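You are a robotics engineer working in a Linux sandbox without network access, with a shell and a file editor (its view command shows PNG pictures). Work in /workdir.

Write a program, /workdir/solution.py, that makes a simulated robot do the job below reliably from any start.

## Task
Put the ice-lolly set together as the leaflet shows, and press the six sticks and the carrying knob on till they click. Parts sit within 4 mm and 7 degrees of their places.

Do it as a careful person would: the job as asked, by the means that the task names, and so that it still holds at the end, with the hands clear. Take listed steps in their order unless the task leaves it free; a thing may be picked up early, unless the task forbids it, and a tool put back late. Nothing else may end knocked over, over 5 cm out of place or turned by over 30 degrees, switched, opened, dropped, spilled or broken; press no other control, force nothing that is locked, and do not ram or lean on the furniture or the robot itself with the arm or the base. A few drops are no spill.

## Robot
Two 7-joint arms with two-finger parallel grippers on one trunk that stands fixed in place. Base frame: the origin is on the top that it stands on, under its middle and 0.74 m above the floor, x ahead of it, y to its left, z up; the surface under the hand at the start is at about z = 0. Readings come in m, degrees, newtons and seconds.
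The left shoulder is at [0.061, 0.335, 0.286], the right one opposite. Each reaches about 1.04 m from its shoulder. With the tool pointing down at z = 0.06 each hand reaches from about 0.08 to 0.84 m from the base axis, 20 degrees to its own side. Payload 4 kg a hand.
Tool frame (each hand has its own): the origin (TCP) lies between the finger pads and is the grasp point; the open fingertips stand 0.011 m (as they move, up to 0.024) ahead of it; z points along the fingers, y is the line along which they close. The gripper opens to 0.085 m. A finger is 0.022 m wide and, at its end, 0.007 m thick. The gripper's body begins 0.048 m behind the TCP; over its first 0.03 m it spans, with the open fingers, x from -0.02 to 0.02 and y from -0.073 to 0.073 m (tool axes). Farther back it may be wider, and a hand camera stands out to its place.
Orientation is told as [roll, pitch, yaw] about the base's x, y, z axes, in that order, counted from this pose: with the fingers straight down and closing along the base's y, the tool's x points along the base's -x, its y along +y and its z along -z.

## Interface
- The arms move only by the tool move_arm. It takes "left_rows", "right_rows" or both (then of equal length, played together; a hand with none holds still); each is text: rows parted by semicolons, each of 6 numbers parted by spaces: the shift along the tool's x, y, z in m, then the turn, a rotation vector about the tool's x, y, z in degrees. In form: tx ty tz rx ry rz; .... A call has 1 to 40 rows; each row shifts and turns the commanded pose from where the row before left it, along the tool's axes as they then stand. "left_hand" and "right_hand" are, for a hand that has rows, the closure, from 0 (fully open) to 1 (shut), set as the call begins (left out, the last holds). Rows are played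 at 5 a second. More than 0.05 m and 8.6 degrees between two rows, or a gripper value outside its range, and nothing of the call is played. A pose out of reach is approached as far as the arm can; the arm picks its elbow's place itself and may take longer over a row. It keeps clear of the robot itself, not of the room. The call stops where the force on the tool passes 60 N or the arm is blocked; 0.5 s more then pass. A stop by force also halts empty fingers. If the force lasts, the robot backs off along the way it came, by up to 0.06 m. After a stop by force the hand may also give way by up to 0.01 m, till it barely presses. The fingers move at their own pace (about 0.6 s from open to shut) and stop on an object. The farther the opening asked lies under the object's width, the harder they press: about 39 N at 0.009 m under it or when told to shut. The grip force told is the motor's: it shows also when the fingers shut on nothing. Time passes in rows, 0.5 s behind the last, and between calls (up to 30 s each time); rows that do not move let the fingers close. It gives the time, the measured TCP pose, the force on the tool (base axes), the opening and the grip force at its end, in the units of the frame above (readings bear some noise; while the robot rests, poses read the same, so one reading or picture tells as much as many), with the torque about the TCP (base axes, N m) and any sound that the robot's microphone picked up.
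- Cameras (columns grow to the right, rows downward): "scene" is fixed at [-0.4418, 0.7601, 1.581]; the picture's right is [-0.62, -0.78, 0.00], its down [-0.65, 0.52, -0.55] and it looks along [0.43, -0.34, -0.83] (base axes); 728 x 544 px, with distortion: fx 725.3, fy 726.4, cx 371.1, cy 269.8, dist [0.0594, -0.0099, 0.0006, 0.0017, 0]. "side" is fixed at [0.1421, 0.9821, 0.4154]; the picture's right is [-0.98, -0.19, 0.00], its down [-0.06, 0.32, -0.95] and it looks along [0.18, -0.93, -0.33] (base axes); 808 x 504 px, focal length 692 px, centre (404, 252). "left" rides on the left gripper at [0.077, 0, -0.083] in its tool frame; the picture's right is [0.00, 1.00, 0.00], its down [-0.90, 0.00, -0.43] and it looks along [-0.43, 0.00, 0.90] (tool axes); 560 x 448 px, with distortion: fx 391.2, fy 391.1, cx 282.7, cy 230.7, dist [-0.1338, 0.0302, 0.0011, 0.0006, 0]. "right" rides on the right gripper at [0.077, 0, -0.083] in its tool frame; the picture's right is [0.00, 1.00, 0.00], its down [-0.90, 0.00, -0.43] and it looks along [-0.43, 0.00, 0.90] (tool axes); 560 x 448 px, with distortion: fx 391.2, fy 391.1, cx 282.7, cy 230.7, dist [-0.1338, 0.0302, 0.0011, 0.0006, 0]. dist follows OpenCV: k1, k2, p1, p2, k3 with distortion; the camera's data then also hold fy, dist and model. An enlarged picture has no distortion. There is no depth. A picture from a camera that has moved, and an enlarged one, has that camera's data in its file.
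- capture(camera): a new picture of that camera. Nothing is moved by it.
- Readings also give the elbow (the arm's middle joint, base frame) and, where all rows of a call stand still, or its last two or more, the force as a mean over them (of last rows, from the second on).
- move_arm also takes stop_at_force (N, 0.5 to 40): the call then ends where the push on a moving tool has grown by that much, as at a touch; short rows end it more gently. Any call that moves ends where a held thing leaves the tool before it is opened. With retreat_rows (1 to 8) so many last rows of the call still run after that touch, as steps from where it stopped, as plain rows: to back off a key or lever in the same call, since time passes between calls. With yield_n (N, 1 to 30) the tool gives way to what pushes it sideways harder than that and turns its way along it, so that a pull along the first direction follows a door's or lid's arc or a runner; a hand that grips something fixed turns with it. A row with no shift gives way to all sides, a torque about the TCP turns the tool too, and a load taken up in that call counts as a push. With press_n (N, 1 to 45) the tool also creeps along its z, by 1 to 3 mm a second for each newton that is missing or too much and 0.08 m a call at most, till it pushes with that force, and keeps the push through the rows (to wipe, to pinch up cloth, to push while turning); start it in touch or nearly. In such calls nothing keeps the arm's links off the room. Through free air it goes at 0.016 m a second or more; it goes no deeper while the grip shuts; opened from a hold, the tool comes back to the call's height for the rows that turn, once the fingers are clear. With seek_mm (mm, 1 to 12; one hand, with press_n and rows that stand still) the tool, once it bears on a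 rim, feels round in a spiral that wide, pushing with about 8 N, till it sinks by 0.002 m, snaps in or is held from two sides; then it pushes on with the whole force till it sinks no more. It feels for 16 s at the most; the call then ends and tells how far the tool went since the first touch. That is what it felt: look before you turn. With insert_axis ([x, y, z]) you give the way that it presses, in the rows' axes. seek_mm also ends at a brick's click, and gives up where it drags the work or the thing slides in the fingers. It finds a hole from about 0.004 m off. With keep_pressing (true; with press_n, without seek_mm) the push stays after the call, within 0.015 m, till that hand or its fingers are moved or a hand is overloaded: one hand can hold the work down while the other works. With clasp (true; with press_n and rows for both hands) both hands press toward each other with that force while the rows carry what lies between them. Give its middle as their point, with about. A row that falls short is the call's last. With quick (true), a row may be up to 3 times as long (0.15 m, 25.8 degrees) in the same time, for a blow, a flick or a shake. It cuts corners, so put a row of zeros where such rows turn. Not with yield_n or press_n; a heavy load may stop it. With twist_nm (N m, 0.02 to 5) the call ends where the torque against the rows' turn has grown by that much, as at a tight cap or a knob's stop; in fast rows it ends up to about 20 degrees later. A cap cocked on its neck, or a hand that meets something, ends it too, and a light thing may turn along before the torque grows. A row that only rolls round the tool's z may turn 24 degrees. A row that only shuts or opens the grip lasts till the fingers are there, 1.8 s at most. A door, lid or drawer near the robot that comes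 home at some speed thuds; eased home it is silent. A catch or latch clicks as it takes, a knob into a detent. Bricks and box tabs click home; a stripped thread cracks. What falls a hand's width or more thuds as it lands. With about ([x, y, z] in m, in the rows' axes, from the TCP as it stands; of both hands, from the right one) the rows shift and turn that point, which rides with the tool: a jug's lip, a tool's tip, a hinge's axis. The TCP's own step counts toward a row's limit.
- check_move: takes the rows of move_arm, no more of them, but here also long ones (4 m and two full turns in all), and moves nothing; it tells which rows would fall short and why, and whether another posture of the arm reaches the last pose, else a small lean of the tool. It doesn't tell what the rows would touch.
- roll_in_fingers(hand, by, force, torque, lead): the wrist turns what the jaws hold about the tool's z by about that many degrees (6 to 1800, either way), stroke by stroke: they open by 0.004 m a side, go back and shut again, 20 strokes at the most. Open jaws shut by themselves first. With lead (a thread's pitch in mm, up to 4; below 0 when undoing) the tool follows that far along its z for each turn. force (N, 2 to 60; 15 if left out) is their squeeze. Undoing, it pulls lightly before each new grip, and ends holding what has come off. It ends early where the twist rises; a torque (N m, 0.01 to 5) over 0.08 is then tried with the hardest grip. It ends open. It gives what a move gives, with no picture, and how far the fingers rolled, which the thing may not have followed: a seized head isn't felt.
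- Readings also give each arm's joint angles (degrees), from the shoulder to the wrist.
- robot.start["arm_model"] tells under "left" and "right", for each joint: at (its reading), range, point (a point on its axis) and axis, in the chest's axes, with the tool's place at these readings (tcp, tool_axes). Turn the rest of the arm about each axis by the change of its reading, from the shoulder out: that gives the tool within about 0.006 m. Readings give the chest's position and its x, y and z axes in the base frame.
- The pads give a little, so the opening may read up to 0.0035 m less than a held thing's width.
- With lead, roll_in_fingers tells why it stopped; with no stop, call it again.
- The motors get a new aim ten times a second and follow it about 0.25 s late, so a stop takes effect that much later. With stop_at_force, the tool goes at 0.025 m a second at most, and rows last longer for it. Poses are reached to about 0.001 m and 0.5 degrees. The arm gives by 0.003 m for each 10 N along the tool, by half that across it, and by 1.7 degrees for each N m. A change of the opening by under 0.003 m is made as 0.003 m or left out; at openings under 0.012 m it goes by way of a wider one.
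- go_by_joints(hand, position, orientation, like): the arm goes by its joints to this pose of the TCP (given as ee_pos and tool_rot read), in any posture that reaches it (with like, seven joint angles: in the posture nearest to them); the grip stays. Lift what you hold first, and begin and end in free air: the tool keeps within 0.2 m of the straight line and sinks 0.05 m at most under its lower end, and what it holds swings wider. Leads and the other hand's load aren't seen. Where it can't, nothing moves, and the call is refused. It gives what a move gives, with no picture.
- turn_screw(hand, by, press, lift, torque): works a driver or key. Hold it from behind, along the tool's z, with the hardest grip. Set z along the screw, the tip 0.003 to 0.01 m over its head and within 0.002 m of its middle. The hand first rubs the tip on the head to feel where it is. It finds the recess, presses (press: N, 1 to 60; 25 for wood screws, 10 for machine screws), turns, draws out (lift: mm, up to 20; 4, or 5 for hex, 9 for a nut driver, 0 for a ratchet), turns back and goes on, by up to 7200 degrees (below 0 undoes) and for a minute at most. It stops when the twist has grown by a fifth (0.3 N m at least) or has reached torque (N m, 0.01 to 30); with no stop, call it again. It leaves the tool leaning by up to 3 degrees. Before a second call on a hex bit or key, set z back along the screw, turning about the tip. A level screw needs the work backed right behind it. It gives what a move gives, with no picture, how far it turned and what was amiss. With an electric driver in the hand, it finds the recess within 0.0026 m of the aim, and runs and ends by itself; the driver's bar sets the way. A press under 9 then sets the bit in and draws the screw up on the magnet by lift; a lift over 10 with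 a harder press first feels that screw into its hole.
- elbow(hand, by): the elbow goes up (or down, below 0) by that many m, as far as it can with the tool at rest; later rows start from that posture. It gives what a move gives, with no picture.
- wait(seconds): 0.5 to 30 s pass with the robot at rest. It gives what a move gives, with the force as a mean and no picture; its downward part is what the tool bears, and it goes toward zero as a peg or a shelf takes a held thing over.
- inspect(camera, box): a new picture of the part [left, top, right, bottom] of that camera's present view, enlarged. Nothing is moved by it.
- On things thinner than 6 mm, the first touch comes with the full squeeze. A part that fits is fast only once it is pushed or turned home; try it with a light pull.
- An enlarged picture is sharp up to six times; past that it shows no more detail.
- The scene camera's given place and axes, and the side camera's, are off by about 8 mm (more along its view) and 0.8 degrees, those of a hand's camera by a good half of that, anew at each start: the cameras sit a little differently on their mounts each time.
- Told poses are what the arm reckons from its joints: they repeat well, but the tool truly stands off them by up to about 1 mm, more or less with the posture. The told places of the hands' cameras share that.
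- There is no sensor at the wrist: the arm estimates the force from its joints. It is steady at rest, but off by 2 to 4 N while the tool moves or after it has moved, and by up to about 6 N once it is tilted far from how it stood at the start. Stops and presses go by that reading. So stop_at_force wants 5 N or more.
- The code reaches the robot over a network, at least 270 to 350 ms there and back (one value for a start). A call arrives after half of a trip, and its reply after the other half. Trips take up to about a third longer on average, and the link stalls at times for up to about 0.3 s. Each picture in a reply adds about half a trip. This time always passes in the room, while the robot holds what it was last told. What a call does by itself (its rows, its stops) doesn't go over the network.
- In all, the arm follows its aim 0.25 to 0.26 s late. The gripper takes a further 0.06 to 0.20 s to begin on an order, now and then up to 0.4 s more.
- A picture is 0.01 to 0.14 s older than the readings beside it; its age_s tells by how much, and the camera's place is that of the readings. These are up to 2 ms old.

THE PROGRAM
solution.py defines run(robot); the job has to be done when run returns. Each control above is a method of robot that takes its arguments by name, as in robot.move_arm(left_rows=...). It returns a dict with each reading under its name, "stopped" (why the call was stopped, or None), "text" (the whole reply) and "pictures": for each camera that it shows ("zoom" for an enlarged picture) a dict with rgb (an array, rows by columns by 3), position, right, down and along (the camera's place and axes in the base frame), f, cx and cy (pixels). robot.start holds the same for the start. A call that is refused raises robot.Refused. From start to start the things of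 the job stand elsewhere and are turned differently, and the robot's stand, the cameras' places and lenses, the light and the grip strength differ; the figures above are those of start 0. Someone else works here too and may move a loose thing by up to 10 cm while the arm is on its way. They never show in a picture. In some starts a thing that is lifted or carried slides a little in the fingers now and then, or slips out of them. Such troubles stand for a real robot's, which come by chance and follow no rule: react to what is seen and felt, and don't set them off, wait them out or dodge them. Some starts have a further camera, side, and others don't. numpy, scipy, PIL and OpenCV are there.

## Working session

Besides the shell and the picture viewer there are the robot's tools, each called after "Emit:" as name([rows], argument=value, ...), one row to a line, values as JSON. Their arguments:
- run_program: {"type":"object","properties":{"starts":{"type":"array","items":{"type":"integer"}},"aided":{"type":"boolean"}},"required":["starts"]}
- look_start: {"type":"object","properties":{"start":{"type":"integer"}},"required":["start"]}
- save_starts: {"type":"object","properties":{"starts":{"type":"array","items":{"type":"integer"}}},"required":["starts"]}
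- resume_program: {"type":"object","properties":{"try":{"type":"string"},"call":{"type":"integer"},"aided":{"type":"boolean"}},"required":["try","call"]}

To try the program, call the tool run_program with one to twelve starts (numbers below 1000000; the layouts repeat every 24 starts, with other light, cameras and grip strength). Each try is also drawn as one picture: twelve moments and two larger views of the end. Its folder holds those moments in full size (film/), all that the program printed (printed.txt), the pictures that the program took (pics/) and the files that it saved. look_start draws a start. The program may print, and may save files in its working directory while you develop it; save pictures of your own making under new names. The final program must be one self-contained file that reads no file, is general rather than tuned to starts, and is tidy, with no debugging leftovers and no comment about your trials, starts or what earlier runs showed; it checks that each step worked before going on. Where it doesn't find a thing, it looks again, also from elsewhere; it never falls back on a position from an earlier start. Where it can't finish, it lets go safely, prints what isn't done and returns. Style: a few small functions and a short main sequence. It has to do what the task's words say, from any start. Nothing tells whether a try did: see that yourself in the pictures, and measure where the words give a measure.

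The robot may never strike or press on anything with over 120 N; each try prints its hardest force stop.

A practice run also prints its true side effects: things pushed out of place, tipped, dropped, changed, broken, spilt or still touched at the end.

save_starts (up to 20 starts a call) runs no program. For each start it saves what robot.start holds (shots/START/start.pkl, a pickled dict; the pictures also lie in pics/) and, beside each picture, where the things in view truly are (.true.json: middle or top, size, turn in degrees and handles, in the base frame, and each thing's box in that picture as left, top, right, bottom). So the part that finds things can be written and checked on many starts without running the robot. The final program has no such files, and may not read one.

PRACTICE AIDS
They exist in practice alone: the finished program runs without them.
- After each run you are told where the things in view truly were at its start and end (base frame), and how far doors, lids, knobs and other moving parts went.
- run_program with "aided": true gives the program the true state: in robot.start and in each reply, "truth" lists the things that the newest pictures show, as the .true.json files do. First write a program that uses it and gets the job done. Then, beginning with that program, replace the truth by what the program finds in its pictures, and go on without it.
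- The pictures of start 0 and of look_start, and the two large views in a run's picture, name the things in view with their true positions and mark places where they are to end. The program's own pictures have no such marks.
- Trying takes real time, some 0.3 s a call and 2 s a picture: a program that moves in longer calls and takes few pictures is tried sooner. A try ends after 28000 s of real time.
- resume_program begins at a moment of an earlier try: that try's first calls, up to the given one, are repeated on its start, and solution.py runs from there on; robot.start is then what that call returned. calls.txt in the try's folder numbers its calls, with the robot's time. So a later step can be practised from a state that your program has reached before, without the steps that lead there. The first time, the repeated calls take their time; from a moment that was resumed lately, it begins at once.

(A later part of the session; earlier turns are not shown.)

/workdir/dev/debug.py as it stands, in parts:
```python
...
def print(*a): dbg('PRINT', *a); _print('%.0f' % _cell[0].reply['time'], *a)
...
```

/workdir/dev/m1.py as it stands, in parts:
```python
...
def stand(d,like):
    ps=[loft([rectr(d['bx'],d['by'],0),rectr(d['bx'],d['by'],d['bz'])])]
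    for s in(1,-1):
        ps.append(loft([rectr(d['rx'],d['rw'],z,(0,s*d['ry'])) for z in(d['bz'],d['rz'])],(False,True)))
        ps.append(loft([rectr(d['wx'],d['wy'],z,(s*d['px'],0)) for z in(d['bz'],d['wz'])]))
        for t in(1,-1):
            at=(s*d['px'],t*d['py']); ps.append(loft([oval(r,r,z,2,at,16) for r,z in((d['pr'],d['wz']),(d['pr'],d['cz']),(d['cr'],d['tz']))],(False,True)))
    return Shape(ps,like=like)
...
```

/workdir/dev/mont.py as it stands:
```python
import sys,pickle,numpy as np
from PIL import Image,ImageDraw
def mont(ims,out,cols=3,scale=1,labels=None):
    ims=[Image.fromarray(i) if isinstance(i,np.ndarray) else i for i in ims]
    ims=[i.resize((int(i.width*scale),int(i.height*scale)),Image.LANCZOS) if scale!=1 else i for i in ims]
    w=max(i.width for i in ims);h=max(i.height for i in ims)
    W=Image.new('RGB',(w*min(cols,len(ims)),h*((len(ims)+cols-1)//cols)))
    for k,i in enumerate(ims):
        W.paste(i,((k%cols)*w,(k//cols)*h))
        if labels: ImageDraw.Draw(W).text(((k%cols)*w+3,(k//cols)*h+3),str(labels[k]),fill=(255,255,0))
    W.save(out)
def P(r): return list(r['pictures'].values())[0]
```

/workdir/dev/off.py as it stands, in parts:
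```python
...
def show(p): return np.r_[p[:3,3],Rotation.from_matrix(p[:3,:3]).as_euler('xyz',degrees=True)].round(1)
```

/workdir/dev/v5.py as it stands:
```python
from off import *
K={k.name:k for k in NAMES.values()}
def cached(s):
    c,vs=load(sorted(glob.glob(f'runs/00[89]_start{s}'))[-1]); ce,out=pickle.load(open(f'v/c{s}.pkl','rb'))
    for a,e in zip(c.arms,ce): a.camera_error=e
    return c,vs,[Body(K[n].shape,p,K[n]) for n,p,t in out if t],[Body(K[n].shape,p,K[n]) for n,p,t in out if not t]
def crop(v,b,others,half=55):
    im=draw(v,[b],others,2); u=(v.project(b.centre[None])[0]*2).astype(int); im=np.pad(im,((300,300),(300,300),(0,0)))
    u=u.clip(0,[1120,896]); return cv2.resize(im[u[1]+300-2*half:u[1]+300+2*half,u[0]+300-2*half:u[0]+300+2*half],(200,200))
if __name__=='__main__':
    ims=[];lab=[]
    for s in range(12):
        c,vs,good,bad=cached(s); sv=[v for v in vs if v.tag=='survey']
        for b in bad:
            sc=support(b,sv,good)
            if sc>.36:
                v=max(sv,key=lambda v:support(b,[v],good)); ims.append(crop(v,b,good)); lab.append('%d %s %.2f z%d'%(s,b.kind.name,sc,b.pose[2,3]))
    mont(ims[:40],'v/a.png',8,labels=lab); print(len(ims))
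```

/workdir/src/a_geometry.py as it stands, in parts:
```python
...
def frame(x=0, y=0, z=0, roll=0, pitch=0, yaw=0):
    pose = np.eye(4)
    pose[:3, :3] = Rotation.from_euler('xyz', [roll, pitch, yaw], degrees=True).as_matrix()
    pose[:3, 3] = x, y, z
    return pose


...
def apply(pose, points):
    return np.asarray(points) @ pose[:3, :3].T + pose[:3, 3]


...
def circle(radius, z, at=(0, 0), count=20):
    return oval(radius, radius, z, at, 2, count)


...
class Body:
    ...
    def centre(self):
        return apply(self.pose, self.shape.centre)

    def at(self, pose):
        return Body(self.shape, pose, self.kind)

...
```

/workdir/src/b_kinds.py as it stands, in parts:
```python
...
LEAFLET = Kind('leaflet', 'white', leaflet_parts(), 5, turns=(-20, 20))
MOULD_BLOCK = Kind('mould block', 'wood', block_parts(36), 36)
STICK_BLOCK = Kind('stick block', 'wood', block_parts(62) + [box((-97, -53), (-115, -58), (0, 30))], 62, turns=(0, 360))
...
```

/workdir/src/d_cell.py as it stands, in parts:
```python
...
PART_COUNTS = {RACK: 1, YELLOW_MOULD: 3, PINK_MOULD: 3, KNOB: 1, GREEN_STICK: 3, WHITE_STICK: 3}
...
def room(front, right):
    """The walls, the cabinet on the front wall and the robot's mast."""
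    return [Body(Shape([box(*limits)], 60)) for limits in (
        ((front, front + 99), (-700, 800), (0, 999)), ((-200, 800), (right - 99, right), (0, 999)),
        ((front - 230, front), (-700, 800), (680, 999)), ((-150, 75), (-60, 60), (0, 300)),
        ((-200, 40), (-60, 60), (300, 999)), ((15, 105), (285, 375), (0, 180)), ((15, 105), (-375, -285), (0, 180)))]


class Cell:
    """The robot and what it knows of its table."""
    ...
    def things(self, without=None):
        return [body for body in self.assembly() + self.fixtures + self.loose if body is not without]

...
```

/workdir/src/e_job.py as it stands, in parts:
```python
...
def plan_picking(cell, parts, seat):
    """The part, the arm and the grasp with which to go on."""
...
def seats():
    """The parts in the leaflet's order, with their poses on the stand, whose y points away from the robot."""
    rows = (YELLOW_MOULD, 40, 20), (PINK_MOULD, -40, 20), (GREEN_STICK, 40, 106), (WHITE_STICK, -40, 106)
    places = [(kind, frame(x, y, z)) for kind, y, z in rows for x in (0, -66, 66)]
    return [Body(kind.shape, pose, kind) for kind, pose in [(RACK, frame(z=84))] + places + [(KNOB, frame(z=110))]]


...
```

View /workdir/v/a.png

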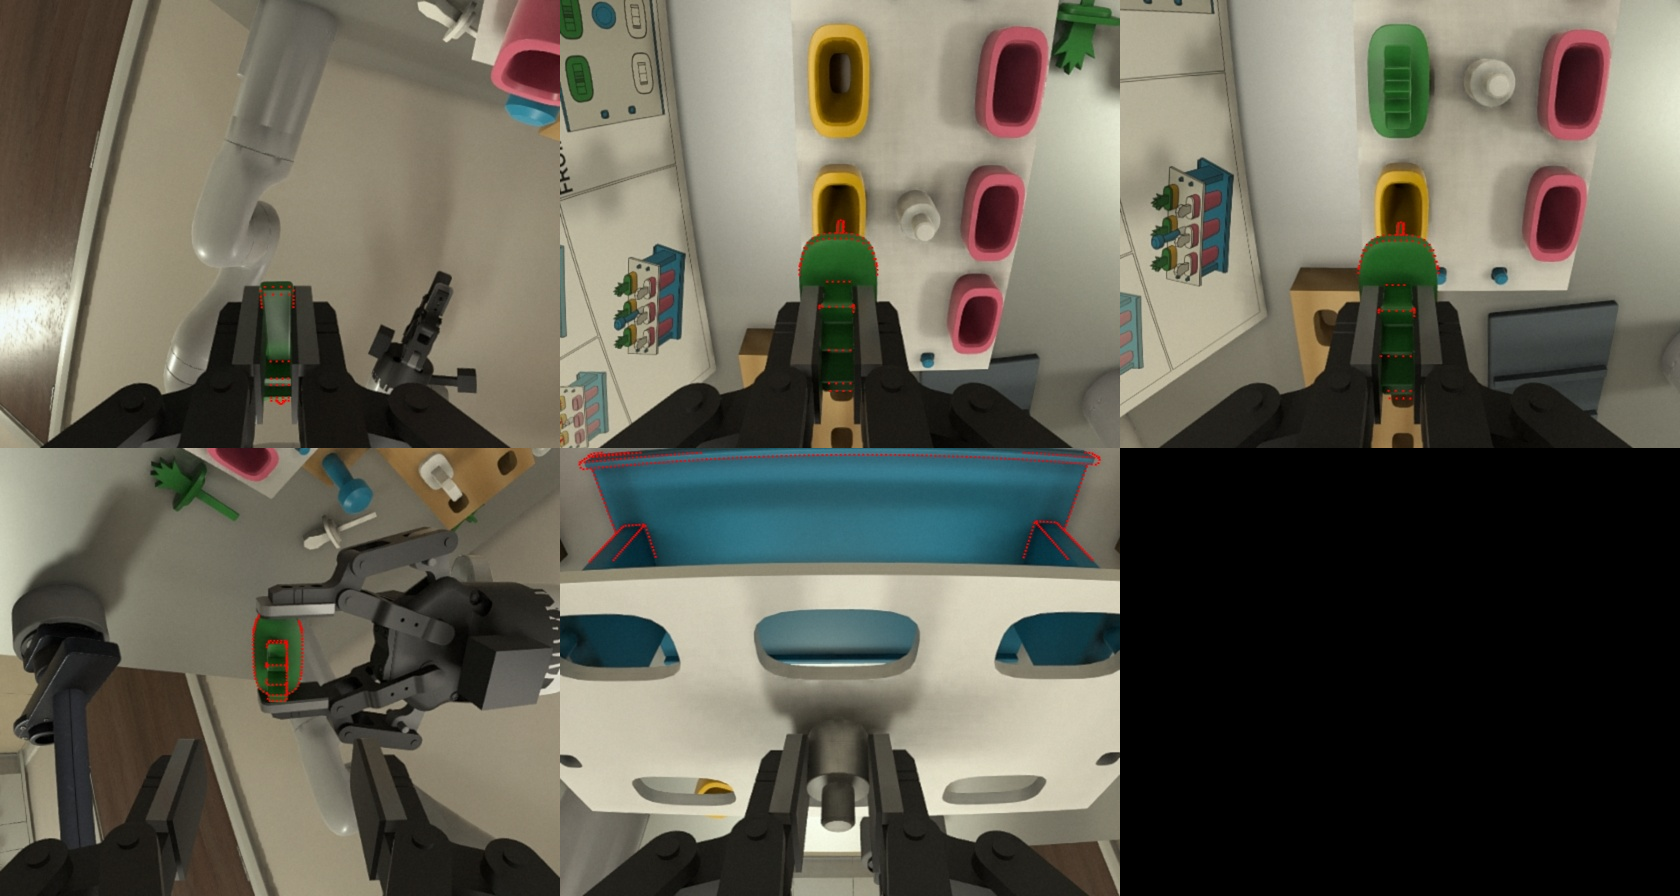

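```bash
cd /workdir; export OMP_NUM_THREADS=1 OPENBLAS_NUM_THREADS=1
cat >> dev/off.py <<'E'
COL={'blue':(40,130,200),'green':(30,150,40),'pink':(230,80,140),'yellow':(220,190,0),'wood':(190,140,80),'white':(170,170,170)}
def plan_view(bodies,marks=(),sc=0.5):
    im=np.full((int(780*sc),int(1280*sc),3),255,np.uint8)
    P=lambda p:(np.c_[(700-p[:,1])*sc,(760-p[:,0])*sc]*16).astype(np.int32)
    for b in bodies:
        for piece in b.shape.pieces:
            cv2.polylines(im,[cv2.convexHull(P(apply(b.pose,piece)))],True,COL[b.kind.colour] if b.kind else (0,0,0),1,cv2.LINE_AA,4)
    for m in marks: cv2.circle(im,tuple(P(m.centre[None])[0].tolist()),int(60*sc*16),(255,0,0),1,cv2.LINE_AA,4)
    return im
E
cat > dev/p2.py <<'E'
from v5 import *
class R_: pass
ims=[];lab=[]
for s in (3,4,5,6,10,11):
    c0,vs,good,bad=cached(s); R_.start=c0.reply; c=Cell(R_); c.stand=good[0]
    if c.stand.pose[0,1]<0: c.stand=c.stand.at(c.stand.pose@frame(yaw=180))
    c.fixtures=[b for b in good if b.kind in(LEAFLET,MOULD_BLOCK,STICK_BLOCK)]; c.loose=[b for b in good if b.kind in PART_COUNTS]
    c.room=room(652 if s in(1,11) else 702,-580 if s in(4,9,10) else -530); all_=c.things()
    for seat in seats():
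        try:
            part,arm,g,pose=plan_picking(c,[p for p in c.loose if p.kind is seat.kind],seat); c.loose.remove(part)
        except Setback as e: pass
        c.built.append(seat)
    print(s,[(b.kind.name,show(b.pose)) for b in c.loose])
    ims.append(plan_view(all_+c.room,c.loose)); lab.append(str(s))
mont(ims,'v/a.png',2,labels=lab)
E
python3 dev/p2.py
```

```text
3 [('white stick', array([ 393.7, -341.6,   12.6,  103.2,   -0.2,   62.2]))]
4 [('green stick', array([ 317.1, -350.1,   13.4,  102.4,   -0.8, -139.8]))]
5 [('green stick', array([457.6,  58. ,  14.1, 101.4,   0.1, 164.6]))]
6 [('yellow mould', array([335.9, 306.8,   8.6,  86.7,   0.2, -41.7])), ('white stick', array([ 425.5,  -49.2,   13.3,   77.7,    0.3, -100.3]))]
10 [('white stick', array([ 427.1, -401.1,   11.7,  102.8,   -0.3,   67.2]))]
11 [('green stick', array([ 445.7, -245.1,   14.6,  101.5,    0.2,   -3.4]))]
```

View /workdir/v/a.png

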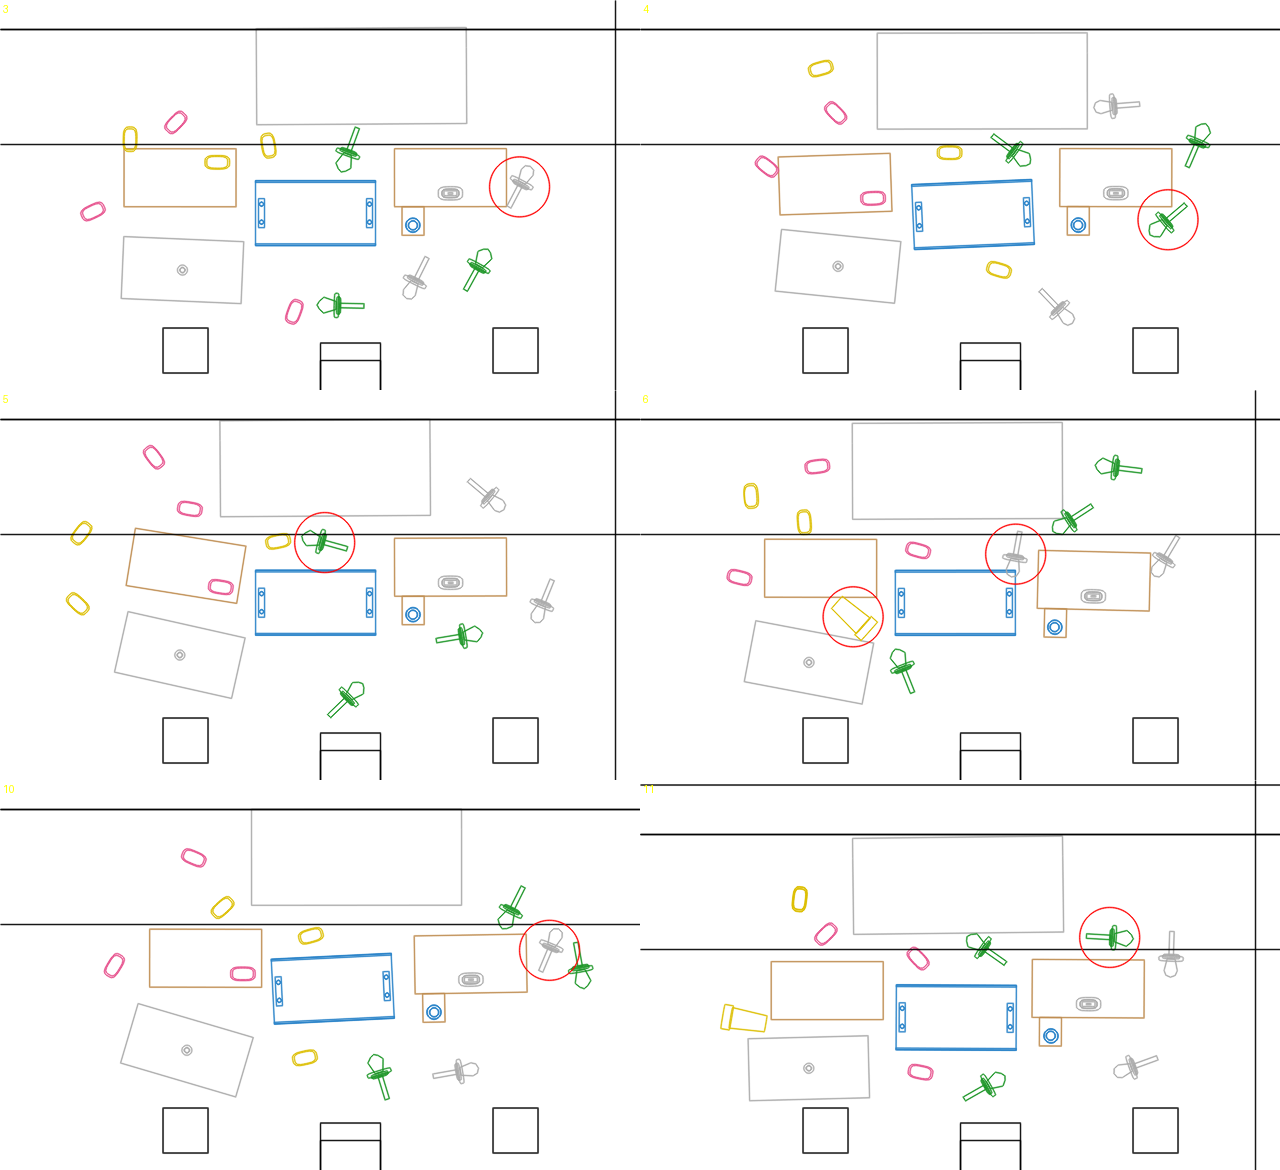

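```bash
cd /workdir; grep -v ' \. ' runs/009_start0/log.txt | sed -n '12,18p' | cut -c1-200; cat dev/mont.py; python3 - <<'E'
import sys; sys.path.insert(0,'dev')
from mont import mont
import cv2
fs=['009_start0/o045_stand','009_start0/o045_rack','009_start2/o167_green_stick']
mont([cv2.imread('runs/%s.jpg'%f)[...,::-1] for f in fs],'v/a.png',3)
E
```

```text
 37    75 plan_picking 0.2s ('rack', '228.2 370.3 18.0 0.0 -0.0 76.5', 'left', 20, '235.0 372.3 53.3 -0.0 -20.0 -163.5')
 39   107 refit rack v39 sup 0.76 d -0.3 0.7 -0.9 -0.1 0.1 0.0 at 227.5 370.2 17.1 -0.1 0.1 76.5
 45   118 refit rack v45 sup 0.62 d 0.8 0.1 -0.2 0.1 0.0 0.0 at 334.4 70.2 113.7 0.4 0.0 90.0
 45   118 check_hold 0.2s 5.7 -0.4 36.0 17.2 -9.7 118.5
 45   118 refit stand v45 sup 0.00 NONE at 335.6 69.9 0.0 0.0 -0.0 -90.0
 45   118 PRINT the stand is not where it was
 49   122 refit rack v49 sup 0.62 d -0.1 0.0 0.3 -0.0 0.0 0.0 at 335.4 69.4 113.8 0.0 0.3 89.9
import sys,pickle,numpy as np
from PIL import Image,ImageDraw
def mont(ims,out,cols=3,scale=1,labels=None):
    ims=[Image.fromarray(i) if isinstance(i,np.ndarray) else i for i in ims]
    ims=[i.resize((int(i.width*scale),int(i.height*scale)),Image.LANCZOS) if scale!=1 else i for i in ims]
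    w=max(i.width for i in ims);h=max(i.height for i in ims)
    W=Image.new('RGB',(w*min(cols,len(ims)),h*((len(ims)+cols-1)//cols)))
    for k,i in enumerate(ims):
        W.paste(i,((k%cols)*w,(k//cols)*h))
        if labels: ImageDraw.Draw(W).text(((k%cols)*w+3,(k//cols)*h+3),str(labels[k]),fill=(255,255,0))
    W.save(out)
def P(r): return list(r['pictures'].values())[0]
```

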